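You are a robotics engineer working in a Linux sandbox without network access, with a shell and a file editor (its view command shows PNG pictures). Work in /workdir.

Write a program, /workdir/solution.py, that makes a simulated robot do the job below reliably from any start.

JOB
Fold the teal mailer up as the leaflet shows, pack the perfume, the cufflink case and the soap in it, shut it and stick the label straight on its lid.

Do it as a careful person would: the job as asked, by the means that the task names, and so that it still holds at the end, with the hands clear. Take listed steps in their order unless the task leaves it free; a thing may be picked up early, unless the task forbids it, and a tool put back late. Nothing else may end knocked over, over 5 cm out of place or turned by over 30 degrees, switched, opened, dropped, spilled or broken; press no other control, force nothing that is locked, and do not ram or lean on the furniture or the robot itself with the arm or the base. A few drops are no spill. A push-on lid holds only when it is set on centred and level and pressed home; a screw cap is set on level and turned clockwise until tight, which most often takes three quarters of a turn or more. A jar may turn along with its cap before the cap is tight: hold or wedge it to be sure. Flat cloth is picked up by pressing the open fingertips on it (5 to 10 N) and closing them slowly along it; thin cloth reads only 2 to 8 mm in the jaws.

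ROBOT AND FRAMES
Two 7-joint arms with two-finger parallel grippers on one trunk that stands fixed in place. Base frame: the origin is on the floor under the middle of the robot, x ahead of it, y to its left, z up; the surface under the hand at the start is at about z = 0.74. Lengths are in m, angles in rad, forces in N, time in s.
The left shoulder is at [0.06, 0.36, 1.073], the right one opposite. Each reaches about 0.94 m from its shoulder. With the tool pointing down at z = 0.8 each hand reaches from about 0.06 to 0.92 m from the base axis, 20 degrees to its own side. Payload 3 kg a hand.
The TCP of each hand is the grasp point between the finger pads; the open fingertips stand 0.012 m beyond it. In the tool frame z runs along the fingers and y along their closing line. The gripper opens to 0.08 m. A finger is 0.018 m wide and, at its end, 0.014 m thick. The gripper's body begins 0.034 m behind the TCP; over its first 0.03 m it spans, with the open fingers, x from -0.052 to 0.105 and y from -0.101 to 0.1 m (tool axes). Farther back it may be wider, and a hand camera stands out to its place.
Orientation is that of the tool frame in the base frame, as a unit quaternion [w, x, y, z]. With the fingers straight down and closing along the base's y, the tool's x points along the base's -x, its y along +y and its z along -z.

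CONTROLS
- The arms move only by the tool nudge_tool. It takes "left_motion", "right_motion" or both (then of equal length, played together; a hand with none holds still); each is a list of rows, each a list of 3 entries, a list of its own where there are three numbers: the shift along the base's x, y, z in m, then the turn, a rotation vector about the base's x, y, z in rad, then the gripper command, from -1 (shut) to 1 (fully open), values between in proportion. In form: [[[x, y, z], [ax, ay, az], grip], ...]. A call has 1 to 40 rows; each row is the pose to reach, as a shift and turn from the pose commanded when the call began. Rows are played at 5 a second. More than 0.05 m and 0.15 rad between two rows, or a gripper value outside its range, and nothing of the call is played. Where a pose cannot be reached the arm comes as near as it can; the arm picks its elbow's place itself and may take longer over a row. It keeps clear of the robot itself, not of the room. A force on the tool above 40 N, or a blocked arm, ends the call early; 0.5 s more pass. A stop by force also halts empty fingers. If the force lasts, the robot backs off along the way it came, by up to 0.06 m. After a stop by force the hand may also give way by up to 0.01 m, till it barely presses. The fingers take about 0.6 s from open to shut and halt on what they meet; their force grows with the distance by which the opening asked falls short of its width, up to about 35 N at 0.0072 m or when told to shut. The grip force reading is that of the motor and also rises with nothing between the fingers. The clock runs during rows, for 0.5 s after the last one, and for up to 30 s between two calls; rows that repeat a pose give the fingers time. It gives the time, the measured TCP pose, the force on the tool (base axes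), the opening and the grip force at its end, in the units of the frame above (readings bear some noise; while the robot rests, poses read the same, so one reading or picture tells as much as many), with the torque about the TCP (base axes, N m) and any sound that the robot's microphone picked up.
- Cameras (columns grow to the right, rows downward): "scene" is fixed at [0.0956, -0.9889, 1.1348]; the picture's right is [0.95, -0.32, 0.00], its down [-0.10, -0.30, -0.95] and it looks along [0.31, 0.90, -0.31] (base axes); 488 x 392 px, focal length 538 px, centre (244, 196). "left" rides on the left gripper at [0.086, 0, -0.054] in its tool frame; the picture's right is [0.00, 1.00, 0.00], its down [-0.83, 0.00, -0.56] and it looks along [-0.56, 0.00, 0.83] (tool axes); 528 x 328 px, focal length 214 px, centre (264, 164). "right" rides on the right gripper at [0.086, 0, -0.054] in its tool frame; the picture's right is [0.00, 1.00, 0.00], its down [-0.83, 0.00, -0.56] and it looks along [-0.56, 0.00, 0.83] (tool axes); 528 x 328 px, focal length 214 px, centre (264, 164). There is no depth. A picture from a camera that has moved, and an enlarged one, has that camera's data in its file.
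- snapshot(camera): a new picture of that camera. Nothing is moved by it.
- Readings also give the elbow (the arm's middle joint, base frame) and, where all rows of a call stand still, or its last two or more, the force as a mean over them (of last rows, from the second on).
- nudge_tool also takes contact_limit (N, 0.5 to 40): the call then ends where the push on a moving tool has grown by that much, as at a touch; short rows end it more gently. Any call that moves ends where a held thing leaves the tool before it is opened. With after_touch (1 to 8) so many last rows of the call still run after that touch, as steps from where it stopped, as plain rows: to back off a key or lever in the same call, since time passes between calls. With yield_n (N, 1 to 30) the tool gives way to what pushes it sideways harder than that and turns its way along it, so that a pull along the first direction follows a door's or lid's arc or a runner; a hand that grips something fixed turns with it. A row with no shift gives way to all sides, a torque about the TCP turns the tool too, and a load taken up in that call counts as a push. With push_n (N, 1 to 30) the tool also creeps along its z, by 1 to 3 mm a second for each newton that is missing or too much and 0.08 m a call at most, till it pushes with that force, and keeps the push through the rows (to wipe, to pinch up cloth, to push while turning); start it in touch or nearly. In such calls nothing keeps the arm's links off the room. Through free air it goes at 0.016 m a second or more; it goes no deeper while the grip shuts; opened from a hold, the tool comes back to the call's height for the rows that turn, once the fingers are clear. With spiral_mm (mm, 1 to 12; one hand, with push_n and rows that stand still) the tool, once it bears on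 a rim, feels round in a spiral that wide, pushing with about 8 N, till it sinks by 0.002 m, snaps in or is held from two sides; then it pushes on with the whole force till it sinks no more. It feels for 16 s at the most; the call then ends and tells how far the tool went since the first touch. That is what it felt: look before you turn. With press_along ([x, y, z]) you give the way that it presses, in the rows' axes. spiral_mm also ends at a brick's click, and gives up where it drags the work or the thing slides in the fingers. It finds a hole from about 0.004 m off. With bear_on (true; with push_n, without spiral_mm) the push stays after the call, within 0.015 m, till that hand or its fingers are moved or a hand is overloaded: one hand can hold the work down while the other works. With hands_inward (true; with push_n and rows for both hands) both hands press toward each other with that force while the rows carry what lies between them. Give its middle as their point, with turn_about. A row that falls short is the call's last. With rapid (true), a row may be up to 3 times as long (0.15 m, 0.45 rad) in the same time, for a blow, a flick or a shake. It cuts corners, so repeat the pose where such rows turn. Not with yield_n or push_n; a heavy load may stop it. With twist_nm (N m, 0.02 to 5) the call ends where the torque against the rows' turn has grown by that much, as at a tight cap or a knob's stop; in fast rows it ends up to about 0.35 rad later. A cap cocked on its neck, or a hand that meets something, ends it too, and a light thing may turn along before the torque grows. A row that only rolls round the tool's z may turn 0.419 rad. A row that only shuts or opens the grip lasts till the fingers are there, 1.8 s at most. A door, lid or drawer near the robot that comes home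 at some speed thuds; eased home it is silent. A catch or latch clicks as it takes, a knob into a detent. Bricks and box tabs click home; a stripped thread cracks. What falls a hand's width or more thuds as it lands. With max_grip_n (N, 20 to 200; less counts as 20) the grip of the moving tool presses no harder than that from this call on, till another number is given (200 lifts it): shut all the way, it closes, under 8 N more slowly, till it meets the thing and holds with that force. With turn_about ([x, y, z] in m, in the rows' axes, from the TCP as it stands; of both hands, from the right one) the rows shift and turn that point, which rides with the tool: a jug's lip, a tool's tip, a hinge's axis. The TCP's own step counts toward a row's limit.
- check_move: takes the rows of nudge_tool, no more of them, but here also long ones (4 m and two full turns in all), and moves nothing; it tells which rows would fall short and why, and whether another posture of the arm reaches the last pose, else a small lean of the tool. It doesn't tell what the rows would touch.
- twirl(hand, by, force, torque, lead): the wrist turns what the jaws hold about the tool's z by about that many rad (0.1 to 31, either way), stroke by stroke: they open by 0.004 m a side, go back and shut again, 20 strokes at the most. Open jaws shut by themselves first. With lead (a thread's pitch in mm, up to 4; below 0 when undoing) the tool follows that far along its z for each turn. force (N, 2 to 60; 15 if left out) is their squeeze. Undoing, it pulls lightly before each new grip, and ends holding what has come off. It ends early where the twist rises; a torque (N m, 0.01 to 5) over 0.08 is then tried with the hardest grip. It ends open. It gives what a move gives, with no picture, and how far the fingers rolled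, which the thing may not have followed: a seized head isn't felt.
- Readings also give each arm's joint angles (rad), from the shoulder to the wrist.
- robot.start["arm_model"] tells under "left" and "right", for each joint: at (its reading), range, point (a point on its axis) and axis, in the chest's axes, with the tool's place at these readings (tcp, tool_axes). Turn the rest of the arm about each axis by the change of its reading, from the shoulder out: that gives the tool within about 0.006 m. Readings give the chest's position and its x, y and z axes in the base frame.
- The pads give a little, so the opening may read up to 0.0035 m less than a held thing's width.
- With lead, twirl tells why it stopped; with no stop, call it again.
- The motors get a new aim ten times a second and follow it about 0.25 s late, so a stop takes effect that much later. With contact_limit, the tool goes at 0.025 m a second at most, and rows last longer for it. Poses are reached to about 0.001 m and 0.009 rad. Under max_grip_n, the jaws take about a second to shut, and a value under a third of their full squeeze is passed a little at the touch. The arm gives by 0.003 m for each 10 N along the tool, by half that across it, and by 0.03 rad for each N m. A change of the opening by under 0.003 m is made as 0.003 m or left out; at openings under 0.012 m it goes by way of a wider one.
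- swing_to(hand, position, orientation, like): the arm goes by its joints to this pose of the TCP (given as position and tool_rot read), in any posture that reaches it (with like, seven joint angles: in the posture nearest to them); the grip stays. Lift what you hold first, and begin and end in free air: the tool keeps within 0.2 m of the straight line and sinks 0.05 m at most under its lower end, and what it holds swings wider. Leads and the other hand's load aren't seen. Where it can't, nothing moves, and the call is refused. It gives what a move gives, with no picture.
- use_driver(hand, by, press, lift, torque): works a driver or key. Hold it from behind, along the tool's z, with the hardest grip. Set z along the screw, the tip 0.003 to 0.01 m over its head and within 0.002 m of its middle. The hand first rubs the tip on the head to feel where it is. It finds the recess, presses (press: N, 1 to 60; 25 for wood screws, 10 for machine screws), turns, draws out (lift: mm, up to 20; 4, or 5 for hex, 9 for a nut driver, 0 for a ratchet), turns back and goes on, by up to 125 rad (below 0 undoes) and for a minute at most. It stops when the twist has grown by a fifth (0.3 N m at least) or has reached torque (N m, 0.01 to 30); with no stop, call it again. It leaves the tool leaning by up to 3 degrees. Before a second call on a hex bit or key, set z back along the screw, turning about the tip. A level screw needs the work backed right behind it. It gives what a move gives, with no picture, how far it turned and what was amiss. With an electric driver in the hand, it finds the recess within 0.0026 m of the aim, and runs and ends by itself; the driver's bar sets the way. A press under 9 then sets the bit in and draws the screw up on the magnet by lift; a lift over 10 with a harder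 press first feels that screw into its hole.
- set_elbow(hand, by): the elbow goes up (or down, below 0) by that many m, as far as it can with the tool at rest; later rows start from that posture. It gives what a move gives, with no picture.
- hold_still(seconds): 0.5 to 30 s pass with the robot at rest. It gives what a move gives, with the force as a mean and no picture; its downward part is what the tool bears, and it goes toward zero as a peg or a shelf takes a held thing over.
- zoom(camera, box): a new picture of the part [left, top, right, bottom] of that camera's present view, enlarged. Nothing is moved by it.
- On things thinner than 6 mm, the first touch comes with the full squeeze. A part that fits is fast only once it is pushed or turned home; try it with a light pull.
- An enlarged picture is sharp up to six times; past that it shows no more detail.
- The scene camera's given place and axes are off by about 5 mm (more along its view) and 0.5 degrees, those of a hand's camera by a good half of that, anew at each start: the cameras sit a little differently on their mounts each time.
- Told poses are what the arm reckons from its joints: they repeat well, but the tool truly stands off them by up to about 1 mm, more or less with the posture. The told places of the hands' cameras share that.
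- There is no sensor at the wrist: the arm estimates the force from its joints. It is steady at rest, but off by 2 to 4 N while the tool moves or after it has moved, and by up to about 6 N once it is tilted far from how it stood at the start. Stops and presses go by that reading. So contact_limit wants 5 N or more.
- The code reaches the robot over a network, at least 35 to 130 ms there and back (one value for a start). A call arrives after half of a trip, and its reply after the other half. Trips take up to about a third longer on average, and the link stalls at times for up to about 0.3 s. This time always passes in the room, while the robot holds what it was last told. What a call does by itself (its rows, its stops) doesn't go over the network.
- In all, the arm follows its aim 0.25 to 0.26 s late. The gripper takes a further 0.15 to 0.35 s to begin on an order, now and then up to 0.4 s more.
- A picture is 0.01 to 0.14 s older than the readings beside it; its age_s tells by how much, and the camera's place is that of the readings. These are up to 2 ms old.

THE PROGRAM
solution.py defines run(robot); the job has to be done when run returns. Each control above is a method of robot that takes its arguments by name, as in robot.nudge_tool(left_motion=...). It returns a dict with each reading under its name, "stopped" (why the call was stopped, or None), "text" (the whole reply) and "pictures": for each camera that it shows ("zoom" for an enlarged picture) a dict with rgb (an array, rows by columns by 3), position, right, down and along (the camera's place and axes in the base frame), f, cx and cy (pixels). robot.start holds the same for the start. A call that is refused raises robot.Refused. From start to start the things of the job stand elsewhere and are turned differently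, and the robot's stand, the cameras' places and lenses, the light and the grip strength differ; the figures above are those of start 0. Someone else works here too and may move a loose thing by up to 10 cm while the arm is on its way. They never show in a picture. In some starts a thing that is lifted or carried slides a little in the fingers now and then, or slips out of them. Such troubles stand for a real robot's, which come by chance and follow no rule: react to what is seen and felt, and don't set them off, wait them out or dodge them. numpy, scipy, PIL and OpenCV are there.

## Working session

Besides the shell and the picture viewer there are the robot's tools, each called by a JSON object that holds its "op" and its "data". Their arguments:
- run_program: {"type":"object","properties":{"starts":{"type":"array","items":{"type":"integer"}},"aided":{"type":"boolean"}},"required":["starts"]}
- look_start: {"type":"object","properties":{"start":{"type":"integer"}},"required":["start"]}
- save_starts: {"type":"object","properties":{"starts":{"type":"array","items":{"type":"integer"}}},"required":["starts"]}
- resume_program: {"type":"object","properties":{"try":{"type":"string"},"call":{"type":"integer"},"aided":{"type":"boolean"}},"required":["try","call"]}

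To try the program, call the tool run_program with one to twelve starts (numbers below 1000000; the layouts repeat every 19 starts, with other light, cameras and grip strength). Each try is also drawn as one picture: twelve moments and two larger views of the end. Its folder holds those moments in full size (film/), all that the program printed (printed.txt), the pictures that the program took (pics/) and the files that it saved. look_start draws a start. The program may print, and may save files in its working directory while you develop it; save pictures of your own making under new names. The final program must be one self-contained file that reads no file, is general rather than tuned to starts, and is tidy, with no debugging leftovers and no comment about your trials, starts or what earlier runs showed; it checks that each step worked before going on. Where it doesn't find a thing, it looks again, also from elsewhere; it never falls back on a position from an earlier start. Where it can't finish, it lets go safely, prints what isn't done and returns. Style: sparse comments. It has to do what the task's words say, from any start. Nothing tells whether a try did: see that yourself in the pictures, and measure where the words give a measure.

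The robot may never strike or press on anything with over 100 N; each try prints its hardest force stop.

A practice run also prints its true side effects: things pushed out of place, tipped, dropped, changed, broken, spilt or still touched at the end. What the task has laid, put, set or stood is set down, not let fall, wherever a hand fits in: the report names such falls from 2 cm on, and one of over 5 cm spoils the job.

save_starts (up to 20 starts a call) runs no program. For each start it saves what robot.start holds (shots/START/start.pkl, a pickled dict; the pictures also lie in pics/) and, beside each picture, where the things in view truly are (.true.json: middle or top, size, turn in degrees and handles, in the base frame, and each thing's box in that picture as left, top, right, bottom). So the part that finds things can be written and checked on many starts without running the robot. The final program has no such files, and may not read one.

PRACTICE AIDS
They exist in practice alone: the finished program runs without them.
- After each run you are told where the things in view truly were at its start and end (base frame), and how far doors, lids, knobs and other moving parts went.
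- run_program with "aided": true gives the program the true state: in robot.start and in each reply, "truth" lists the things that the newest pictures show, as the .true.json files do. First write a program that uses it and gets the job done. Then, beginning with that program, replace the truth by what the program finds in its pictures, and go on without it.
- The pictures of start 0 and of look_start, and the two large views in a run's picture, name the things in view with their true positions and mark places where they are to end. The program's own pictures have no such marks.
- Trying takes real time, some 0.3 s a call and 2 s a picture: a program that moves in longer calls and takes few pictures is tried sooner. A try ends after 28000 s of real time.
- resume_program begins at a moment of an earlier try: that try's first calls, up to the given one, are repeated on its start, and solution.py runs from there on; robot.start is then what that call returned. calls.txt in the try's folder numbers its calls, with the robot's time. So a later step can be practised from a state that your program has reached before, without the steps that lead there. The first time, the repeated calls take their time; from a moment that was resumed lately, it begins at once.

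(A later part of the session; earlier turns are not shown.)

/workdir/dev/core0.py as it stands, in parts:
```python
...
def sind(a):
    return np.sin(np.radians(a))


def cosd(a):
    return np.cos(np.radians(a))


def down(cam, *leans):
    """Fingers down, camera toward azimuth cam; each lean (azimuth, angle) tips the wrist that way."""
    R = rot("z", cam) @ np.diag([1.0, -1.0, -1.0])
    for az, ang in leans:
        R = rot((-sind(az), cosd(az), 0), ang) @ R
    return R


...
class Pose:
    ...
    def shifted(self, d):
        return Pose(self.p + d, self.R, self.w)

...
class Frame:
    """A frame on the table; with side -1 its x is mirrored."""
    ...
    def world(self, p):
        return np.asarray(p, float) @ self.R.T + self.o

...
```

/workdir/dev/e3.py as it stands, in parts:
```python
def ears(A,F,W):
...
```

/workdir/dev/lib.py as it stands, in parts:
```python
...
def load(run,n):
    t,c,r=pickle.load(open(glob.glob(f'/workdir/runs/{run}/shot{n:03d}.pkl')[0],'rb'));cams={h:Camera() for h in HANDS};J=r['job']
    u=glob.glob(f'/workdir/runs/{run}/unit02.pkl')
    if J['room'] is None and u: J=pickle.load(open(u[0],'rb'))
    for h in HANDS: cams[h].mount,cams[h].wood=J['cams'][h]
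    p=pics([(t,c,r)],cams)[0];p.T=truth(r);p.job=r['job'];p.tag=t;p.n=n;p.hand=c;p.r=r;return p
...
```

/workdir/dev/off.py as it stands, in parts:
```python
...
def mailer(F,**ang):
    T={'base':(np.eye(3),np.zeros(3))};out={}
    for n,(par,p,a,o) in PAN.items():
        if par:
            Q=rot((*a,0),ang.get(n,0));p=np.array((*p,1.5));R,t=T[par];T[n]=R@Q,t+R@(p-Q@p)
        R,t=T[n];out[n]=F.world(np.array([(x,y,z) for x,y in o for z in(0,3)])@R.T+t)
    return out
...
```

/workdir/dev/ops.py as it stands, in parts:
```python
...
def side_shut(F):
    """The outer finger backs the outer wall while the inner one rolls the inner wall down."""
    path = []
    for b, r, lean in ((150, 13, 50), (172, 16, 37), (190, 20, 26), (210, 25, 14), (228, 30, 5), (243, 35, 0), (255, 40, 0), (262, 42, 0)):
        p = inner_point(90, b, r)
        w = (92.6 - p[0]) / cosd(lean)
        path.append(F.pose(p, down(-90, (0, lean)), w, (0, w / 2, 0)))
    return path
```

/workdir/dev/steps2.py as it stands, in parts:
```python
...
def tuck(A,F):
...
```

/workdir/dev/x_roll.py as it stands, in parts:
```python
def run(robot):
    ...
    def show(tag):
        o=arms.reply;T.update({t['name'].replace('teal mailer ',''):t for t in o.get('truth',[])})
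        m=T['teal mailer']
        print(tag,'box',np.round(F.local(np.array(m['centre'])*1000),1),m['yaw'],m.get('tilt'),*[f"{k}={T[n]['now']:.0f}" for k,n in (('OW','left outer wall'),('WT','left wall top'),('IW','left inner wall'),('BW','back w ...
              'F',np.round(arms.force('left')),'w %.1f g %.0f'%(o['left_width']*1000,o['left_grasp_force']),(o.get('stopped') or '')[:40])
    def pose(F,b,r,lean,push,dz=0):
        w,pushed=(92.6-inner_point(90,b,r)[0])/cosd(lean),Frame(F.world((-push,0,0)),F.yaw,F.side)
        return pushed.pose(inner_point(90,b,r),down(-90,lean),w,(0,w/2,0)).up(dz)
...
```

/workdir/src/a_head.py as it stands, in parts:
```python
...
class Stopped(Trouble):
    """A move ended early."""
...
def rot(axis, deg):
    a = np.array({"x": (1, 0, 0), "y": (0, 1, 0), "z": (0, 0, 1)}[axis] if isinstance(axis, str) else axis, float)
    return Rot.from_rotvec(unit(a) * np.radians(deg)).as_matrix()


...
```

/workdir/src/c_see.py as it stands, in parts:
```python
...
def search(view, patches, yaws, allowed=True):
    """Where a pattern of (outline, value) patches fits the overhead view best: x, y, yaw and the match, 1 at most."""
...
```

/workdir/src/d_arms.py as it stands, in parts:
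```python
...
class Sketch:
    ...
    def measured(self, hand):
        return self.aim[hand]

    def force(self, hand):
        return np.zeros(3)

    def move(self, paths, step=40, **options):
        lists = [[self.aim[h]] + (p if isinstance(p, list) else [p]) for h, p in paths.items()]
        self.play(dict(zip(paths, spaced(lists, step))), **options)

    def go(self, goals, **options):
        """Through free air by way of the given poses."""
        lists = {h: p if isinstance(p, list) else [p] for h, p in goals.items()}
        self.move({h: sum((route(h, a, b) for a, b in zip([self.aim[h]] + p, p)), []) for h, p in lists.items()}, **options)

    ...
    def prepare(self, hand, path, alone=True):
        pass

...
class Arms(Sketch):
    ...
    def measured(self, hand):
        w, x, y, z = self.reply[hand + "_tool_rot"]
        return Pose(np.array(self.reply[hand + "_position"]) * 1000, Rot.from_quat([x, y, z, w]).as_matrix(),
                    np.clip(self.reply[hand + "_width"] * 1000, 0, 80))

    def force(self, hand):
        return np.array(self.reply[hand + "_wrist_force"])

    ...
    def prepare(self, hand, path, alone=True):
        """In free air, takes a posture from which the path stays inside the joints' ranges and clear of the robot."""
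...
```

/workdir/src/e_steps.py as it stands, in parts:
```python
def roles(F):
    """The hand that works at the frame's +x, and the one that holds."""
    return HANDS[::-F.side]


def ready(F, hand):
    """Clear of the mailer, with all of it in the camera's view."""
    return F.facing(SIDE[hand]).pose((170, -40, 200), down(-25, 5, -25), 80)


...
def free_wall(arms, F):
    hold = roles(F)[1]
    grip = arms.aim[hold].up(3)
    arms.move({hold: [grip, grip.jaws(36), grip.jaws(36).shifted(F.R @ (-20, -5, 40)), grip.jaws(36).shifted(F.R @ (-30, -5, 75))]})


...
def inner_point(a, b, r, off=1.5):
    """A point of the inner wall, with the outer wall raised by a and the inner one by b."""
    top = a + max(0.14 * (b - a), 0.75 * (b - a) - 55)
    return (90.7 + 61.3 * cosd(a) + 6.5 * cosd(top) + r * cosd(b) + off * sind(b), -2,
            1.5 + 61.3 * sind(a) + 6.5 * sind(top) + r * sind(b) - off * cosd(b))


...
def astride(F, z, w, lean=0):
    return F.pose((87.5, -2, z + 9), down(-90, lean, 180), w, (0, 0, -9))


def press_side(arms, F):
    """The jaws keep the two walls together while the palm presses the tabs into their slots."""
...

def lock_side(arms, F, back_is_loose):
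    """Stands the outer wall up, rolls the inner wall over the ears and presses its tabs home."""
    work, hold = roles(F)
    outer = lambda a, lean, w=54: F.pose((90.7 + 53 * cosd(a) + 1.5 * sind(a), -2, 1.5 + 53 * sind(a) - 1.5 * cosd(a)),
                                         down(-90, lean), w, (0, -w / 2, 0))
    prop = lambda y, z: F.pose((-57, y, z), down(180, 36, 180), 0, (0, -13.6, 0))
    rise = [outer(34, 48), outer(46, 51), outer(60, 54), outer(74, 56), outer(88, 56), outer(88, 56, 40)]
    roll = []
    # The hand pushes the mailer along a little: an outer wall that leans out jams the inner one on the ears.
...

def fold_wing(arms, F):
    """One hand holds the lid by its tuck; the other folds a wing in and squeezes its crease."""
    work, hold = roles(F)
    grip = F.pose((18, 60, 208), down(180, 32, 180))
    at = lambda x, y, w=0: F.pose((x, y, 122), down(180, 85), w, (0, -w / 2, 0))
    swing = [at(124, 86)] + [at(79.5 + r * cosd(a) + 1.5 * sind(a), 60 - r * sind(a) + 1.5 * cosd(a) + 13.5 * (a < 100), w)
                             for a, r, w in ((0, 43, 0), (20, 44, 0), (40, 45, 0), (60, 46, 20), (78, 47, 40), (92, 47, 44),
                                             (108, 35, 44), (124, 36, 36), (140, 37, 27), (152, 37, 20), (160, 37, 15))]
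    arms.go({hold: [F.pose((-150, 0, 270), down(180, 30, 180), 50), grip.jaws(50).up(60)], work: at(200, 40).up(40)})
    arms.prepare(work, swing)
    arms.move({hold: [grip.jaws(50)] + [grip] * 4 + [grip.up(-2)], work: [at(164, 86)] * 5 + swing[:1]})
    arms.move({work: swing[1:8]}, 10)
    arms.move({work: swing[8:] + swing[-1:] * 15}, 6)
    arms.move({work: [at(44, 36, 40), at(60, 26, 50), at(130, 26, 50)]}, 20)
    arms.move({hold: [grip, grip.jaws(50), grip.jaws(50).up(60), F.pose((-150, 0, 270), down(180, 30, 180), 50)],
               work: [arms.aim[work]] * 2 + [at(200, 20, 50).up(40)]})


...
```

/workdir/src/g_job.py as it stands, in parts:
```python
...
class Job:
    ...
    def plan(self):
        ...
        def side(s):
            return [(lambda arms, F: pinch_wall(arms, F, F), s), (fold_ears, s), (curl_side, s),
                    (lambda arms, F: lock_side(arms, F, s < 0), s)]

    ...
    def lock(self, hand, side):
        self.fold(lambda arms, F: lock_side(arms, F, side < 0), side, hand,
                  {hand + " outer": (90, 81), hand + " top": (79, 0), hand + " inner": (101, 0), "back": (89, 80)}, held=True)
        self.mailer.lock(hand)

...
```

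{"op": "resume_program", "data": {"try": "095_start148", "call": 184, "aided": true}}

```text
start 148: the program ran to its end; ended at 392 s after 9 calls; force stops 1, the hardest at 48 N; side effects: gift mailer left side is still touched; gift mailer left inner is still touched; gift mailer flap is still touched; picture: runs/102_start148/film.png
truly, at the start (base frame, m): teal mailer middle [0.372, -0.081, 0.741], turned -110.0 degrees; perfume middle [0.607, 0.147, 0.751], turned -85.0 degrees; teal mailer inside top [0.376, -0.082, 0.743], turned -110.0 degrees; cufflink case middle [0.476, 0.359, 0.75], turned -166.0 degrees; soap middle [0.422, 0.212, 0.749], turned 13.0 degrees; label middle [0.619, -0.403, 0.815], turned -89.0 degrees; teal mailer right lid wing middle [0.505, -0.238, 0.741], turned to 0.0 degrees (shut 90.0, open 0.0); teal mailer tuck flap middle [0.618, -0.17, 0.741], turned to -0.0 degrees (shut 90.0, open 0.0); teal mailer lid middle [0.539, -0.141, 0.741], turned to -0.0 degrees (shut 90.0, open 0.0); label feeder middle [0.66, -0.402, 0.777], turned -89.0 degrees; teal mailer right back ear middle [0.416, -0.218, 0.741], turned to 0.0 degrees (shut 90.0, open 0.0); teal mailer left inner wall middle [0.436, 0.097, 0.741], turned to 0.0 degrees (shut 90.0, open 0.0); teal mailer back wall middle [0.456, -0.111, 0.741], turned to -0.0 degrees (shut 90.0, open 0.0); teal mailer left wall top middle [0.425, 0.065, 0.741], turned to 0.0 degrees (shut 90.0, open 0.0); teal mailer left outer wall middle [0.413, 0.033, 0.741], turned to -0.0 degrees (shut 90.0, open 0.0); teal mailer left lid wing middle [0.574, -0.046, 0.741], turned to 0.0 degrees (shut 90.0, open 0.0)
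truly, at the end (base frame, m): teal mailer middle [0.508, -0.024, 0.742], turned -92.0 degrees; perfume middle [0.688, 0.37, 0.751], turned 0.0 degrees; teal mailer inside top [0.512, -0.024, 0.743], turned -92.0 degrees; cufflink case middle [0.476, 0.359, 0.75], turned -166.0 degrees; soap middle [0.589, 0.35, 0.749], turned -90.0 degrees; label middle [0.619, -0.403, 0.815], turned -89.0 degrees; teal mailer left wall top middle [0.511, 0.069, 0.806], turned to 37.3 degrees (shut 90.0, open 0.0); teal mailer left inner wall middle [0.51, 0.047, 0.787], turned to 103.2 degrees (shut 90.0, open 0.0); teal mailer left outer wall middle [0.511, 0.069, 0.773], turned to 85.8 degrees (shut 90.0, open 0.0); teal mailer left back ear middle [0.543, 0.063, 0.771], turned to 89.3 degrees (shut 90.0, open 0.0); teal mailer left front ear middle [0.476, 0.065, 0.773], turned to 89.0 degrees (shut 90.0, open 0.0); teal mailer tuck flap middle [0.558, -0.026, 0.944], turned to 6.9 degrees (shut 90.0, open 0.0); teal mailer left lid wing middle [0.566, 0.076, 0.862], turned to 3.1 degrees (shut 90.0, open 0.0); teal mailer back wall middle [0.566, -0.026, 0.773], turned to 91.3 degrees (shut 90.0, open 0.0); teal mailer front wall middle [0.447, -0.022, 0.772], turned to 86.2 degrees (shut 90.0, open 0.0); teal mailer lid middle [0.564, -0.026, 0.86], turned to 0.4 degrees (shut 90.0, open 0.0)
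truly, parts that move: teal mailer right lid wing turns from 90 (shut) to 0 (open) degrees: 0 at the start, 0 to 0 on the way, 0 at the end; teal mailer tuck flap turns from 90 (shut) to 0 (open) degrees: -0 at the start, -0 to 6.9 on the way, 6.9 at the end; teal mailer lid turns from 90 (shut) to 0 (open) degrees: -0 at the start, -0 to 2.1 on the way, 0.4 at the end; teal mailer right back ear turns from 90 (shut) to 0 (open) degrees: 0 at the start, -5.6 to 0 on the way, -5.6 at the end; teal mailer left inner wall turns from 90 (shut) to 0 (open) degrees: 0 at the start, 0 to 104.1 on the way, 103.2 at the end; teal mailer back wall turns from 90 (shut) to 0 (open) degrees: -0 at the start, -0 to 91.4 on the way, 91.3 at the end; teal mailer left wall top turns from 90 (shut) to 0 (open) degrees: 0 at the start, 0 to 38.2 on the way, 37.3 at the end; teal mailer left outer wall turns from 90 (shut) to 0 (open) degrees: -0 at the start, -0 to 90.4 on the way, 85.8 at the end
[510.25963005  -5.88875197 740.        ] -90.09980017344368 0.038999177496748416
start box [-396.9  109.4   75. ] -89.0 0 OW=83 WT=38 IW=88 BW=91 FW=86 FE=89 BE=89 F [1. 2. 1.] w 27.2 g 0 
(210, 25, 14, 5) box [-396.9  109.4   75. ] -89.0 0 OW=81 WT=38 IW=89 BW=91 FW=86 FE=88 BE=89 F [-0.  0.  0.] w 27.2 g 1 
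(210, 25, 14, 9) box [-396.9  109.4   75. ] -89.0 0 OW=81 WT=38 IW=89 BW=91 FW=86 FE=88 BE=89 F [-1.  0.  1.] w 27.2 g 0 
(219, 27, 10, 11) box [-396.9  109.4   75. ] -89.0 0 OW=84 WT=38 IW=94 BW=91 FW=86 FE=89 BE=89 F [-0. -0.  3.] w 27.2 g 0 
(228, 30, 5, 13) box [-396.9  109.4   75. ] -89.0 0 OW=85 WT=37 IW=100 BW=91 FW=86 FE=89 BE=89 F [-1. -0.  5.] w 27.6 g 2 
(243, 35, 0, 15) box [-396.9  109.4   75. ] -89.0 0 OW=86 WT=36 IW=104 BW=91 FW=86 FE=89 BE=89 F [-8.  8. 24.] w 27.4 g 13 
STOP box [-396.9  109.4   75. ] -89.0 0 OW=86 WT=37 IW=103 BW=91 FW=86 FE=89 BE=89 F [-0. -0.  2.] w 26.0 g 28 stopped in row 3 (left hand): the force
```

```bash
cd /workdir
python3 - <<'E'
s=open('/workdir/dev/x_roll.py').read()
s=s.replace("t['name'][12:]","t['name'].replace('teal mailer ','')").replace("m=T['']","m=T['teal mailer']")
open('/workdir/dev/x_roll.py','w').write(s)
E
./xb x_roll "PLAN=[[(206,19,14,1),(206,13,10,1)],[(220,13,5,2)],[(232,14,2,3)],[(243,16,0,4)],[(252,20,0,4)],[(258,28,0,4)],[(262,42,0,4)]]"
```

```text
(no output)
```

{"op": "resume_program", "data": {"try": "095_start148", "call": 184, "aided": true}}

```text
start 148: the program ran to its end; ended at 393 s after 9 calls; force stops 1, the hardest at 54 N; side effects: gift mailer lid is still touched; gift mailer left side is still touched; gift mailer left roll is still touched; gift mailer left inner is still touched; gift mailer flap is still touched; picture: runs/103_start148/film.png
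truly, at the start (base frame, m): teal mailer middle [0.372, -0.081, 0.741], turned -110.0 degrees; perfume middle [0.607, 0.147, 0.751], turned -85.0 degrees; teal mailer inside top [0.376, -0.082, 0.743], turned -110.0 degrees; cufflink case middle [0.476, 0.359, 0.75], turned -166.0 degrees; soap middle [0.422, 0.212, 0.749], turned 13.0 degrees; label middle [0.619, -0.403, 0.815], turned -89.0 degrees; teal mailer right lid wing middle [0.505, -0.238, 0.741], turned to 0.0 degrees (shut 90.0, open 0.0); teal mailer tuck flap middle [0.618, -0.17, 0.741], turned to -0.0 degrees (shut 90.0, open 0.0); teal mailer lid middle [0.539, -0.141, 0.741], turned to -0.0 degrees (shut 90.0, open 0.0); label feeder middle [0.66, -0.402, 0.777], turned -89.0 degrees; teal mailer right back ear middle [0.416, -0.218, 0.741], turned to 0.0 degrees (shut 90.0, open 0.0); teal mailer left inner wall middle [0.436, 0.097, 0.741], turned to 0.0 degrees (shut 90.0, open 0.0); teal mailer back wall middle [0.456, -0.111, 0.741], turned to -0.0 degrees (shut 90.0, open 0.0); teal mailer left wall top middle [0.425, 0.065, 0.741], turned to 0.0 degrees (shut 90.0, open 0.0); teal mailer left outer wall middle [0.413, 0.033, 0.741], turned to -0.0 degrees (shut 90.0, open 0.0); teal mailer left lid wing middle [0.574, -0.046, 0.741], turned to 0.0 degrees (shut 90.0, open 0.0)
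truly, at the end (base frame, m): teal mailer middle [0.508, -0.017, 0.742], turned -91.0 degrees; perfume middle [0.688, 0.37, 0.751], turned 0.0 degrees; teal mailer inside top [0.512, -0.017, 0.743], turned -91.0 degrees; cufflink case middle [0.476, 0.359, 0.75], turned -166.0 degrees; soap middle [0.589, 0.35, 0.749], turned -90.0 degrees; label middle [0.619, -0.403, 0.815], turned -89.0 degrees; teal mailer left wall top middle [0.51, 0.079, 0.805], turned to 39.0 degrees (shut 90.0, open 0.0); teal mailer left inner wall middle [0.51, 0.053, 0.79], turned to 92.9 degrees (shut 90.0, open 0.0); teal mailer left outer wall middle [0.51, 0.077, 0.772], turned to 83.5 degrees (shut 90.0, open 0.0); teal mailer left front ear middle [0.475, 0.072, 0.772], turned to 88.7 degrees (shut 90.0, open 0.0); teal mailer left back ear middle [0.542, 0.07, 0.77], turned to 89.2 degrees (shut 90.0, open 0.0); teal mailer tuck flap middle [0.557, -0.018, 0.944], turned to 2.0 degrees (shut 90.0, open 0.0); teal mailer left lid wing middle [0.565, 0.084, 0.861], turned to -0.3 degrees (shut 90.0, open 0.0); teal mailer right lid wing middle [0.56, -0.12, 0.861], turned to 0.0 degrees (shut 90.0, open 0.0); teal mailer lid middle [0.563, -0.018, 0.86], turned to 2.0 degrees (shut 90.0, open 0.0); teal mailer back wall middle [0.566, -0.018, 0.772], turned to 91.1 degrees (shut 90.0, open 0.0)
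truly, parts that move: teal mailer right lid wing turns from 90 (shut) to 0 (open) degrees: 0 at the start, 0 to 0 on the way, 0 at the end; teal mailer tuck flap turns from 90 (shut) to 0 (open) degrees: -0 at the start, -0 to 2.3 on the way, 2 at the end; teal mailer lid turns from 90 (shut) to 0 (open) degrees: -0 at the start, -0 to 2 on the way, 2 at the end; teal mailer right back ear turns from 90 (shut) to 0 (open) degrees: 0 at the start, 0 to 0 on the way, 0 at the end; teal mailer left inner wall turns from 90 (shut) to 0 (open) degrees: 0 at the start, 0 to 93 on the way, 92.9 at the end; teal mailer back wall turns from 90 (shut) to 0 (open) degrees: -0 at the start, -0 to 91.2 on the way, 91.1 at the end; teal mailer left wall top turns from 90 (shut) to 0 (open) degrees: 0 at the start, 0 to 39.7 on the way, 39 at the end; teal mailer left outer wall turns from 90 (shut) to 0 (open) degrees: -0 at the start, -0 to 83.7 on the way, 83.5 at the end
[510.25963005  -5.88875197 740.        ] -90.09980017344368 0.038999177496748416
start box [-7.1 -1.2  1. ] -90.0 0 OW=83 WT=38 IW=88 BW=91 FW=86 FE=89 BE=89 F [1. 2. 1.] w 27.2 g 0 
(206, 13, 10, 1) box [-9.1 -2.2  1. ] -91.0 0 OW=81 WT=30 IW=88 BW=91 FW=86 FE=88 BE=89 F [2. 1. 2.] w 18.0 g 0 
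(220, 13, 5, 2) box [-10.1  -2.2   1. ] -91.0 0 OW=81 WT=36 IW=88 BW=91 FW=86 FE=88 BE=89 F [0. 0. 6.] w 17.8 g 1 
(232, 14, 2, 3) box [-10.1  -2.2   1. ] -91.0 0 OW=82 WT=40 IW=88 BW=91 FW=86 FE=88 BE=89 F [-3.  3. 13.] w 18.0 g 1 
(243, 16, 0, 4) box [-10.1  -2.2   2. ] -91.0 0 OW=83 WT=40 IW=92 BW=91 FW=86 FE=89 BE=89 F [-8.  3. 21.] w 16.2 g 4 
(252, 20, 0, 4) box [-10.1  -2.2   2. ] -91.0 0 OW=84 WT=40 IW=92 BW=91 FW=86 FE=89 BE=89 F [-9.  4. 33.] w 16.0 g 4 
STOP box [-11.1  -2.2   2. ] -91.0 0 OW=84 WT=39 IW=93 BW=91 FW=86 FE=89 BE=89 F [-2. -1.  5.] w 15.6 g 2 stopped in row 2 (left hand): the force
```

```bash
cd /workdir
python3 - <<'E'
s=open('/workdir/dev/x_roll.py').read()
head=s[:s.index("    try:\n")]
open('/workdir/dev/x_pin.py','w').write(head+'''    hold,work='right','left';a=75
    tuck=lambda a,w,r=204,x=-55: F.pose(rot("x",a-90)@(x,0,r)+(0,59,1.5),rot("x",a-90)@down(180,36,180),w)
    above=F.pose((-85,-60,260),down(180,36,180),76)
    try:
        free_wall(arms,F);show('free')
        arms.move({hold:[above,tuck(a,76,270),tuck(a,76,235)]},30);show('over')
        arms.move({hold:[tuck(a,76),tuck(a,30)]+[tuck(a,0)]*3},15);show('pinch');print(arms.measured(hold).w,arms.force(hold))
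        arms.move({hold:[tuck(83,0,203),tuck(91,0,202)]},15);show('stood');print(arms.force(hold))
        arms.move({hold:[tuck(91,0,202,-55+PULL)]},4);show('pulled');print(arms.force(hold))
        for p in ((228,30,5,1),(243,35,0,1),(255,40,0,1)):
            arms.move({work:pose(F,*p)},6);show(p)
        arms.move({hold:[tuck(92.5,14,204,-55+PULL)]*3});show('open')
        pushed=Frame(F.world((-1,0,0)),F.yaw,F.side)
        arms.move({work:[pose(F,262,42,0,1),astride(pushed,22,13)]},6);show('astride')
        press_side(arms,pushed);show(f'clicks {arms.clicks}')
        arms.move({hold:[tuck(90,50,204),tuck(90,50,260),above],work:ready(F,work)});show('left')
    except Stopped: show('STOP')
''')
E
./xb x_pin "PULL=8"
```

```text
(no output)
```

{"op": "resume_program", "data": {"try": "095_start148", "call": 181, "aided": true}}

```text
start 148: the program ran to its end; ended at 407 s after 19 calls; force stops 0; side effects: none; picture: runs/104_start148/film.png
truly, at the start (base frame, m): teal mailer middle [0.372, -0.081, 0.741], turned -110.0 degrees; perfume middle [0.607, 0.147, 0.751], turned -85.0 degrees; teal mailer inside top [0.376, -0.082, 0.743], turned -110.0 degrees; cufflink case middle [0.476, 0.359, 0.75], turned -166.0 degrees; soap middle [0.422, 0.212, 0.749], turned 13.0 degrees; label middle [0.619, -0.403, 0.815], turned -89.0 degrees; teal mailer right lid wing middle [0.505, -0.238, 0.741], turned to 0.0 degrees (shut 90.0, open 0.0); teal mailer tuck flap middle [0.618, -0.17, 0.741], turned to -0.0 degrees (shut 90.0, open 0.0); teal mailer lid middle [0.539, -0.141, 0.741], turned to -0.0 degrees (shut 90.0, open 0.0); label feeder middle [0.66, -0.402, 0.777], turned -89.0 degrees; teal mailer right back ear middle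 [0.416, -0.218, 0.741], turned to 0.0 degrees (shut 90.0, open 0.0); teal mailer left inner wall middle [0.436, 0.097, 0.741], turned to 0.0 degrees (shut 90.0, open 0.0); teal mailer back wall middle [0.456, -0.111, 0.741], turned to -0.0 degrees (shut 90.0, open 0.0); teal mailer left wall top middle [0.425, 0.065, 0.741], turned to 0.0 degrees (shut 90.0, open 0.0); teal mailer left outer wall middle [0.413, 0.033, 0.741], turned to -0.0 degrees (shut 90.0, open 0.0); teal mailer left lid wing middle [0.574, -0.046, 0.741], turned to 0.0 degrees (shut 90.0, open 0.0)
truly, at the end (base frame, m): teal mailer middle [0.509, -0.007, 0.741], turned -90.0 degrees; perfume middle [0.688, 0.37, 0.751], turned 0.0 degrees; teal mailer inside top [0.513, -0.007, 0.743], turned -90.0 degrees; cufflink case middle [0.476, 0.359, 0.75], turned -166.0 degrees; soap middle [0.589, 0.35, 0.749], turned -90.0 degrees; label middle [0.619, -0.403, 0.815], turned -89.0 degrees; teal mailer left lid wing middle [0.567, 0.095, 0.861], turned to -0.2 degrees (shut 90.0, open 0.0); teal mailer tuck flap middle [0.566, -0.007, 0.944], turned to -0.3 degrees (shut 90.0, open 0.0); teal mailer left wall top middle [0.509, 0.081, 0.803], turned to 78.5 degrees (shut 90.0, open 0.0); teal mailer right lid wing middle [0.567, -0.109, 0.861], turned to 0.0 degrees (shut 90.0, open 0.0); teal mailer left front ear middle [0.475, 0.081, 0.772], turned to 89.5 degrees (shut 90.0, open 0.0); teal mailer left outer wall middle [0.509, 0.084, 0.772], turned to 89.6 degrees (shut 90.0, open 0.0); teal mailer left inner wall middle [0.509, 0.077, 0.774], turned to 100.7 degrees (shut 90.0, open 0.0); teal mailer lid middle [0.567, -0.007, 0.86], turned to 1.5 degrees (shut 90.0, open 0.0); teal mailer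 right front ear middle [0.443, -0.12, 0.77], turned to -11.4 degrees (shut 90.0, open 0.0); teal mailer front wall middle [0.448, -0.007, 0.772], turned to 87.8 degrees (shut 90.0, open 0.0)
truly, parts that move: teal mailer right lid wing turns from 90 (shut) to 0 (open) degrees: 0 at the start, 0 to 0 on the way, 0 at the end; teal mailer tuck flap turns from 90 (shut) to 0 (open) degrees: -0 at the start, -0.4 to 1.5 on the way, -0.3 at the end; teal mailer lid turns from 90 (shut) to 0 (open) degrees: -0 at the start, -0 to 2.9 on the way, 1.5 at the end; teal mailer right back ear turns from 90 (shut) to 0 (open) degrees: 0 at the start, -5.6 to 0 on the way, -5.6 at the end; teal mailer left inner wall turns from 90 (shut) to 0 (open) degrees: 0 at the start, 0 to 121.9 on the way, 100.7 at the end; teal mailer back wall turns from 90 (shut) to 0 (open) degrees: -0 at the start, -0 to 89.5 on the way, 89.5 at the end; teal mailer left wall top turns from 90 (shut) to 0 (open) degrees: 0 at the start, 0 to 79.7 on the way, 78.5 at the end; teal mailer left outer wall turns from 90 (shut) to 0 (open) degrees: -0 at the start, -0 to 90.4 on the way, 89.6 at the end
[510.71964723  -5.38490053 740.        ] -89.98603088362066 1.6389991774967712
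start box [-0.6  0.3  2. ] -90.0 0 OW=90 WT=36 IW=82 BW=74 FW=90 FE=90 BE=93 F [-1.  2.  2.] w 27.4 g 1 
free box [-4.6 -0.7  1. ] -90.0 0 OW=87 WT=37 IW=86 BW=74 FW=88 FE=89 BE=89 F [-0.  0.  2.] w 27.2 g 1 
over box [-4.6 -0.7  1. ] -90.0 0 OW=87 WT=36 IW=88 BW=74 FW=88 FE=89 BE=89 F [-0.  0.  1.] w 27.2 g 0 
pinch box [-4.6 -0.7  1. ] -90.0 0 OW=87 WT=36 IW=87 BW=74 FW=87 FE=89 BE=89 F [-1.  0.  2.] w 27.2 g 1 
2.8 [-0.2 -0.3  3. ]
stood box [-4.6 -1.7  2. ] -90.0 0 OW=86 WT=37 IW=87 BW=89 FW=87 FE=89 BE=89 F [1. 0. 1.] w 27.2 g 1 
[1.9 0.2 5.3]
pulled box [-0.6 -0.7  2. ] -90.0 0 OW=90 WT=36 IW=84 BW=89 FW=87 FE=90 BE=90 F [1. 2. 1.] w 27.6 g 1 
[-1.5 -7.1  8.3]
(228, 30, 5, 1) box [-0.6 -0.7  2. ] -90.0 0 OW=90 WT=41 IW=96 BW=89 FW=87 FE=90 BE=90 F [-0.  2.  1.] w 27.4 g 1 
(243, 35, 0, 1) box [-0.6 -0.7  2. ] -90.0 0 OW=90 WT=45 IW=107 BW=89 FW=86 FE=90 BE=90 F [-0.  4.  3.] w 24.2 g 2 
(255, 40, 0, 1) box [-0.6 -0.7  2. ] -89.0 0 OW=90 WT=48 IW=117 BW=89 FW=86 FE=90 BE=90 F [-1.  3.  4.] w 19.2 g 3 
open box [-2.6 -1.7  1. ] -90.0 0 OW=90 WT=48 IW=118 BW=89 FW=86 FE=90 BE=90 F [-1. -0.  0.] w 18.4 g 1 
astride box [-0.6 -1.7  1. ] -90.0 0 OW=90 WT=54 IW=122 BW=89 FW=86 FE=90 BE=90 F [-1. -1.  2.] w 11.2 g 3 
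clicks 2 box [-1.6 -1.7  1. ] -90.0 0 OW=90 WT=78 IW=101 BW=90 FW=88 FE=90 BE=90 F [ 1. -0. -1.] w 80.0 g 0 
left box [-1.6 -1.7  1. ] -90.0 0 OW=90 WT=78 IW=101 BW=90 FW=88 FE=90 BE=90 F [ 1. -1.  1.] w 80.0 g 0
```

```bash
cd /workdir; cat > /tmp/bw.py <<'E'
import glob,re,pickle
for f in sorted(glob.glob('runs/0[7-9]*/log.txt')):
    bw=None;est='';out=[];lid=0
    for l in open(f):
        m=re.search(r' BW=(\d+)',l)
        if m and '>look' not in l: bw=int(m[1])
        if 'unit 10' in l:
            try: est=pickle.load(open(f.replace('log.txt','unit10.pkl'),'rb'))['mailer'][3:]
            except Exception: est=None
            b0=bw
        if 'free_wall' in l and 'unit' not in l and isinstance(est,type(None))==False and len(est) and not out: out.append((b0,bw,est))
    if out: print(f[5:-8],out[0][0],out[0][1],round(float(out[0][2][1]),0),end=' | ')
E
python3 /tmp/bw.py; echo; sed -n '/^class Mailer/,/^class Block/p' src/b_shapes.py; cat dev/fault.py
```

```text
074_start13 71 71 89.0 | 074_start16 72 72 89.0 | 074_start18 71 71 88.0 | 074_start2 71 71 88.0 | 074_start3 72 72 89.0 | 074_start9 71 71 89.0 | 075_start9 71 71 89.0 | 076_start0 71 71 88.0 | 076_start1 72 72 89.0 | 076_start10 72 72 89.0 | 076_start15 72 72 89.0 | 076_start17 71 71 88.0 | 076_start7 71 71 89.0 | 076_start8 72 72 89.0 | 079_start7 None None 89.0 | 080_start21 72 72 89.0 | 080_start23 72 71 88.0 | 080_start24 72 72 89.0 | 080_start25 72 72 88.0 | 080_start26 72 72 88.0 | 080_start28 73 73 89.0 | 080_start31 71 71 89.0 | 080_start37 71 71 89.0 | 081_start19 71 71 88.0 | 081_start20 71 71 89.0 | 081_start22 71 71 88.0 | 081_start27 72 72 88.0 | 081_start29 73 71 89.0 | 081_start32 71 71 88.0 | 081_start33 72 72 88.0 | 081_start34 71 71 88.0 | 081_start35 71 71 88.0 | 081_start36 71 71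 88.0 | 081_start49 71 71 89.0 | 083_start112 70 70 88.0 | 083_start113 71 71 88.0 | 083_start114 72 72 89.0 | 083_start115 72 72 89.0 | 083_start116 71 71 89.0 | 083_start117 71 71 89.0 | 083_start118 72 72 89.0 | 083_start119 73 72 88.0 | 083_start120 72 72 89.0 | 083_start121 71 71 88.0 | 083_start122 72 72 88.0 | 083_start123 70 70 88.0 | 084_start124 71 71 89.0 | 084_start125 71 71 88.0 | 084_start126 71 71 88.0 | 084_start127 72 72 88.0 | 084_start128 72 72 89.0 | 084_start129 73 71 88.0 | 084_start130 71 71 88.0 | 084_start131 72 72 89.0 | 084_start132 71 71 89.0 | 084_start133 74 72 88.0 | 084_start134 71 71 88.0 | 084_start135 72 72 89.0 | 096_start148 71 71 88.0 | 
class Mailer:
    """The hinged blank; its state is x, y, yaw and the angle of every panel."""

    name, tint = "mailer", "teal"
    bleed = 1.8  # Pixels by which a background e times as bright eats into the card.

    def __init__(self):
        self.panels = blank_panels()
        self.index = {n: 3 + i for i, n in enumerate(self.panels)}
        self.borders = [border(p[3], 6) for p in self.panels.values()]
        self.sides = [border(p[3], 1000) for p in self.panels.values()]
        self.owner = np.tile(np.repeat(np.arange(len(self.panels)), [len(b[0]) for b in self.borders]), 2)
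        self.state, self.fast = np.zeros(3 + len(self.panels)), {"left top", "right top", "tuck"}
        beyond = np.vstack([P + 0.5 * out for P, out in self.borders])
        self.cut = np.tile(~np.any([self.within(i, beyond) for i in range(len(self.panels))], 0), 2)
        for i, (P, out) in enumerate(self.borders):
            P -= out * ~self.cut[self.owner == i][:len(P), None]

    def __getitem__(self, name):
        return self.state[self.index[name]]

    def __setitem__(self, name, angle):
        self.state[self.index[name]] = angle

    def frame(self, side=1):
        return place(self.state, side)

    def loose(self, state):
        """The numbers of the state that are worth fitting: panels that are locked or lie on the table cannot move."""
        raised = {None: False}
        for name, (parent, *_) in self.panels.items():
            raised[name] = raised[parent] or state[self.index[name]] > 4
        return [0, 1, 2] + [i for name, i in self.index.items() if raised[name] and name not in self.fast]

    def lock(self, hand):
        for name, angle in (("outer", 90), ("top", 79), ("inner", 101), ("front ear", 90), ("back ear", 90)):
            self[f"{hand} {name}"] = angle
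            self.fast.add(f"{hand} {name}")
        self["front"] = self["back"] = 89.5
        self.fast |= {"front", "back"}

    def blocks(self):
        """Once the box stands: blocks that cover it and its open lid."""
        lid = Block("lid", self.tint, (266, 36, 235), state=np.r_[self.frame().world((0, 58, 0))[:2], self.state[2]])
        return [Block("box", self.tint, (190, 124, 66), state=self.state)] + [lid] * int(self["lid"] < 60) if self["front"] > 60 else []

    def within(self, i, P):
        middle, out = self.sides[i]
        return (P @ out.T < (middle * out).sum(1)).all(1)

    def depth(self, p):
        """How far inside the flat blank's outline a point lies."""
        rim = np.vstack([P for P, _ in self.borders] * 2)[self.cut]
        inside = any(self.within(i, p[None])[0] for i in range(len(self.panels)))
        return np.linalg.norm(rim - p, axis=1).min() * (1 if inside else -1)

    def placements(self, state):
        F = place(state)
        T = {None: (F.R, F.o)}
        turns = Rot.from_rotvec([(*p[2], 0) for p in self.panels.values()] * np.radians(state[3:, None])).as_matrix()
        for (name, (parent, hinge, _, _)), Q in zip(self.panels.items(), turns):
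            (R, t), p = T[parent], np.array((*hinge, CARD / 2))
            T[name] = R @ Q, t + R @ (p - Q @ p)
        return list(T.values())[1:]

    def rim(self, state):
        T = self.placements(state)
        P = [(P + (0, 0, z)) @ R.T + t for z in (0, CARD) for (P, _), (R, t) in zip(self.borders, T)]
        return np.vstack(P), np.vstack([out @ R.T for (_, out), (R, _) in zip(self.borders, T)] * 2)

    def tangents(self, state):
        return np.vstack([np.cross(out, (0, 0, 1)) @ R.T for (_, out), (R, _) in zip(self.borders, self.placements(state))] * 2)

    def corners(self, state):
        return [np.array([(x, y, CARD / 2) for x, y in p[3]]) @ R.T + t
                for p, (R, t) in zip(self.panels.values(), self.placements(state))]

    def first_hit(self, T, eye, P):
        """How far behind each point the line of sight first meets card."""
        first = np.full(len(P), np.inf)
        for i, (R, t) in enumerate(T):
            e, d = (eye - t) @ R, (P - eye) @ R
            s = (CARD * (e[2] > 0) - e[2]) / (d[:, 2] + 1e-9)
            first = np.where((s > 0) & self.within(i, e + d * s[:, None]), np.minimum(first, s), first)
        return (first - 1) * np.linalg.norm(P - eye, axis=1)

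    def shown(self, state, picture):
        """The rim points where teal ends: against the room, or at a brown cut edge."""
        T, (P, out) = self.placements(state), self.rim(state)
        normal = np.array([R[:, 2] for R, _ in T])[self.owner] * np.repeat((-1, 1), len(P) // 2)[:, None]
        sight = unit(picture.position - P)
        along = np.cross(out, normal)
        aside = unit(np.cross(along, sight))
        aside *= np.sign((aside * out).sum(1))[:, None]
        brown = self.cut & ((sight * out).sum(1) > 0.55)
        alone = np.isinf([self.first_hit(T, picture.position, P + d * aside) for d in (1.5, 5)]).all(0)
        return ((sight * normal).sum(1) > 0.1) & (self.first_hit(T, picture.position, P) > -1.5) & (brown | alone)
_good_shut=shut_lid;_bad=[1]
def shut_lid(arms,F,lid=0):
    if isinstance(arms,Arms) and _bad and int(arms.robot.start['pictures']['left']['f']*100)%3==0:
        _bad.clear();arms.robot.log('  FAULT shut');return _bad_shut(arms,F,lid)
    return _good_shut(arms,F,lid)
```

```bash
cd /workdir && python3 - <<'E'
s=open('src/e_steps.py').read()
a=s.index('def lock_side');b=s.index('def fold_wing')
s=s[:a]+'''def lock_side(arms, F, back):
    """Stands the outer wall up, rolls the inner wall over the ears and presses its tabs home."""
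    work, hold = roles(F)
    outer = lambda a, lean, w=54: F.pose((90.7 + 53 * cosd(a) + 1.5 * sind(a), -2, 1.5 + 53 * sind(a) - 1.5 * cosd(a)),
                                         down(-90, lean), w, (0, -w / 2, 0))
    tuck = lambda a, w, r=203, x=-55: F.pose(rot("x", a - 90) @ (x, 0, r) + (0, 59, 1.5), rot("x", a - 90) @ down(180, 36, 180), w)
    above = F.pose((-85, -60, 260), down(180, 36, 180), 80)
    rise = [outer(34, 48), outer(46, 51), outer(60, 54), outer(74, 56), outer(88, 56), outer(88, 56, 40)]
    roll = []
    for b, r, lean in ((150, 13, 50), (172, 16, 37), (190, 20, 26), (210, 25, 14), (228, 30, 5), (243, 35, 0), (255, 40, 0), (262, 42, 0)):
        w = (92.3 - inner_point(90, b, r)[0]) / cosd(lean)
        roll.append(F.pose(inner_point(90, b, r), down(-90, lean), w, (0, w / 2, 0)))
    arms.go({work: rise[0].shifted(F.R @ (85, 0, 70))})
    arms.prepare(work, rise + roll)
    arms.move({work: [rise[0].shifted(F.R @ d) for d in ((70, 0, 12), (45, 0, 1))]})
    arms.move({work: rise}, 12)
    arms.move({work: roll[:4]}, 8)
    if np.linalg.norm(arms.force(work)) > 20:
        raise Stopped("the side wall is jammed")
    free_wall(arms, F)
    arms.move({hold: [above, tuck(back, 80, 270), tuck(back, 80, 235)]}, 30)
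    arms.move({hold: [tuck(back, w) for w in (80, 30, 0, 0, 0)] + [tuck(91, 0)]}, 15)
    # The mailer is drawn against the working hand, since an outer wall that leans out jams the inner one on the ears.
    arms.move({hold: tuck(91, 0, 202, -48)}, 4)
    arms.move({work: roll[4:7]}, 6)
    arms.move({hold: [tuck(92.5, 14, 203, -48)] * 3})
    arms.move({work: [roll[7], astride(F, 22, 13)]}, 6)
    press_side(arms, F)
    arms.move({hold: [tuck(90, 50), tuck(90, 50, 260), above], work: ready(F, work)})
    if arms.clicks < 2:
        arms.move({work: [arms.aim[work]] * 150})  # A wall whose tabs have not taken creeps open.


'''+s[b:]
s=s.replace("w = (92.3 -","w = (92.6 -")
open('src/e_steps.py','w').write(s)
p=open('src/g_job.py').read()
p=p.replace("lock_side(arms, F, s < 0), s)]","lock_side(arms, F, 90 if s > 0 else 70), s)]").replace("lock_side(arms, F, side < 0), side, hand,",'lock_side(arms, F, self.mailer["back"]), side, hand,')
open('src/g_job.py','w').write(p)
b=open('build').read()
b=b.replace("""    if os.environ.get('FAULT'):""","""    if os.environ.get('EXTRA'): s+='\\n\\n'+open(os.environ['EXTRA']).read()
    if os.environ.get('FAULT'):""")
open('build','w').write(b)
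open('dev/fault_lock.py','w').write('''_good_press=press_side;_todo={-1:1,1:1}
def press_side(arms,F):
    if isinstance(arms,Arms) and _todo[F.side]:
        _todo[F.side]-=1;work=roles(F)[0]
        arms.move({work:[astride(F,20,13)]+[astride(F,20,9.5)]*4});raise Stopped('FAULT press')
    return _good_press(arms,F)
''')
E
cat fkq; ./build; timeout 500 ./fkq 0 3 6 9 12 15 2>&1 | tail -30
```

```text
#!/bin/bash
/workdir/fk "$@" | sed 's/set_down+[23] l right [a-z]* -0;\?//g;s/pinch_wall+3 l left wing -1;//;s/visit+4 l left wing 6;//;s/curl_sider knob.lobe 2[0-9];//;s/shove+1[01] . [a-z ]*\(ear\|wing\|lid\) -\?[0-9];//g' | tr -s ' ' | cut -c1-400
== 0 t=923 calls=335 swings=18 lift:330,-30(44) front:460,-5(1) back:375,-35(50) left:435,-25(39) right:485,-10(9) finish:445,-10(16) aside:495,-110(1)
 cuff>541,318 perf>421,338 soap>421,438 391,-169,-30 334,-85,-68 330,-30,-90 460,-5,-90 375,-35,-90 435,-25,-90 485,-10,-90 445,-10,-90
 skirt+13 l own 20; fold_front l6/lobe 19; press_sider knob/tip+ 16; press_sider body/tip+ 8; pinch_wall+3 l left wing 5; press_sidel tip-/cable 20; press_sidel tip-/body 8; set_down+4 l right top -0; set_down+4 l right inner -0; lay_label tip-/tip+ 27; lay_label fin-/tip+ 27
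Traceback (most recent call last):
 File "/workdir/dev/fake.py", line 66, in <module>
 R=Fake();j=J(R);R.job=j;j.l=L[k];R.lastw=''
 ~^^^
KeyError: 3
Traceback (most recent call last):
 File "/workdir/dev/fake.py", line 66, in <module>
 R=Fake();j=J(R);R.job=j;j.l=L[k];R.lastw=''
 ~^^^
KeyError: 6
Traceback (most recent call last):
 File "/workdir/dev/fake.py", line 66, in <module>
 R=Fake();j=J(R);R.job=j;j.l=L[k];R.lastw=''
 ~^^^
KeyError: 9
== 12 t=833 calls=313 swings=9 lift:440,5(2) front:545,0(29) back:480,0(1) left:510,0(1) right:520,50(2) finish:505,20(1) aside:500,-110(1)
 cuff>715,306 perf>615,346 440,5,-90 545,0,-90 480,0,-90 510,0,-90 520,50,-90 505,20,-90
 press_sider knob/tip+ 16; press_sider body/tip+ 8; pinch_wall+3 l left wing 5; press_sidel tip-/cable 20; press_sidel tip-/body 8; set_down+4 l right top -0; set_down+4 l right inner -0; lay_label tip-/tip+ 27; lay_label fin-/tip+ 27
Traceback (most recent call last):
 File "/workdir/dev/fake.py", line 66, in <module>
 R=Fake();j=J(R);R.job=j;j.l=L[k];R.lastw=''
 ~^^^
KeyError: 15
```

```bash
cd /workdir && sed -i 's/r=203, x=-55: F.pose/r=201, x=-62: F.pose/; s/tuck(91, 0, 202, -48)/tuck(91, 0, 200, -55)/; s/\[tuck(92.5, 14, 203, -48)\] \* 3/[tuck(92.5, 14, 201, x) for x in (-55, -55, -55, -60)]/' src/e_steps.py && grep -n "tuck" src/b_shapes.py | head; sed -n 55,70p dev/fake.py | cut -c1-200; ./build; timeout 550 ./fkq 0 1 2 12 14 30 2>&1 | grep -v '^ cuff\|^ perf\|^ soap' | tail -30
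```

```text
17:              "tuck": ("lid", (0, 234.5), (1, 0), mirrored([(75, 234.5), (75, 270), (69, 282.5), (55, 288.7)]))}
108:        self.state, self.fast = np.zeros(3 + len(self.panels)), {"left top", "right top", "tuck"}
        for h in HANDS:
            if h!=s.pinching and s.mailer['front']>20: s.views({h:peek(s.stand(),h,s.mailer['lid']>60)});s.arms.visit({h:ready(s.stand(),h)})
    def find(s,b,*a): s.cur=b;return True
    def check_grip(s,*a): pass
    def stow(s,g): super().stow(g);g.done=1
    def packed(s,g): return hasattr(g,'done')
    def straighten(s,D): s.on=Block('','',(9,9,0));s.on.state=s.mailer.state
    def stuck(s): return getattr(s,'on',None)
    def park(s,g): r=super().park(g);st=g.state;s.trail.append(f'{g.name[:4]}>{st[0]:.0f},{st[1]:.0f}');s.cur=0;return r
if __name__=='__main__':
  for k in map(int,sys.argv[1:2]):
    R=Fake();j=J(R);R.job=j;j.l=L[k];R.lastw=''
    try:
        for f in(j.fold_up,j.pack,j.shut,j.stick): f()
    except Trouble as e: print('TROUBLE',e)
    print(f'== {k} t={R.t:.0f} calls={R.n} swings={R.swings}',*[f'{n}:{s.spot[0]:.0f},{s.spot[1]:.0f}({s.cost(s.spot[None,:2])[0]:.0f})' for n,s in j.stages.items()]);print('  ',*j.trail)
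== 0 t=923 calls=335 swings=18 lift:330,-30(44) front:460,-5(1) back:375,-35(50) left:435,-25(39) right:485,-10(9) finish:445,-10(16) aside:495,-110(1)
 skirt+13 l own 20; fold_front l6/lobe 19; press_sider knob/tip+ 26; press_sider body/tip+ 20; pinch_wall+3 l left wing 5; press_sidel tip-/cable 26; press_sidel tip-/body 20; set_down+4 l right top -0; set_down+4 l right inner -0; lay_label tip-/tip+ 27; lay_label fin-/tip+ 27
== 1 t=861 calls=308 swings=17 lift:400,-20(3) front:460,-5(1) back:460,-5(1) left:460,-5(18) right:460,-5(20) finish:485,60(11) aside:500,-110(1)
 press_sider knob/tip+ 26; press_sider body/tip+ 20; pinch_wall+3 l left wing 5; press_sidel tip-/cable 26; press_sidel tip-/body 20; set_down+4 l right top -0; set_down+4 l right inner -0; lay_label tip-/tip+ 27; lay_label fin-/tip+ 27
== 2 t=881 calls=316 swings=16 lift:420,-20(1) front:420,-20(14) back:420,-20(14) left:510,-5(1) right:510,-5(2) finish:510,-5(1) aside:500,-110(1)
 press_sider knob/tip+ 26; press_sider body/tip+ 20; pinch_wall+3 l left wing 5; press_sidel tip-/cable 26; press_sidel tip-/body 20; set_down+4 l right top -0; set_down+4 l right inner -0; lay_label tip-/tip+ 27; lay_label fin-/tip+ 27
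== 12 t=834 calls=313 swings=9 lift:440,5(2) front:545,0(29) back:480,0(1) left:510,0(1) right:520,50(2) finish:505,20(1) aside:500,-110(1)
 press_sider knob/tip+ 26; press_sider body/tip+ 20; pinch_wall+3 l left wing 5; press_sidel tip-/cable 26; press_sidel tip-/body 20; set_down+4 l right top -0; set_down+4 l right inner -0; lay_label tip-/tip+ 27; lay_label fin-/tip+ 27
== 14 t=867 calls=318 swings=16 lift:420,-20(1) front:420,-20(14) back:420,-20(14) left:510,-5(1) right:510,-5(2) finish:480,60(11) aside:500,-110(1)
 press_sider knob/tip+ 26; press_sider body/tip+ 20; pinch_wall+3 l left wing 5; press_sidel tip-/cable 26; press_sidel tip-/body 20; set_down+4 l right top -0; set_down+4 l right inner -0; lay_label tip-/tip+ 27; lay_label fin-/tip+ 27
Traceback (most recent call last):
 File "/workdir/dev/fake.py", line 66, in <module>
 R=Fake();j=J(R);R.job=j;j.l=L[k];R.lastw=''
 ~^^^
KeyError: 30
```

```bash
cd /workdir; EXTRA=dev/fault_lock.py ./build 13
```

```text
(no output)
```

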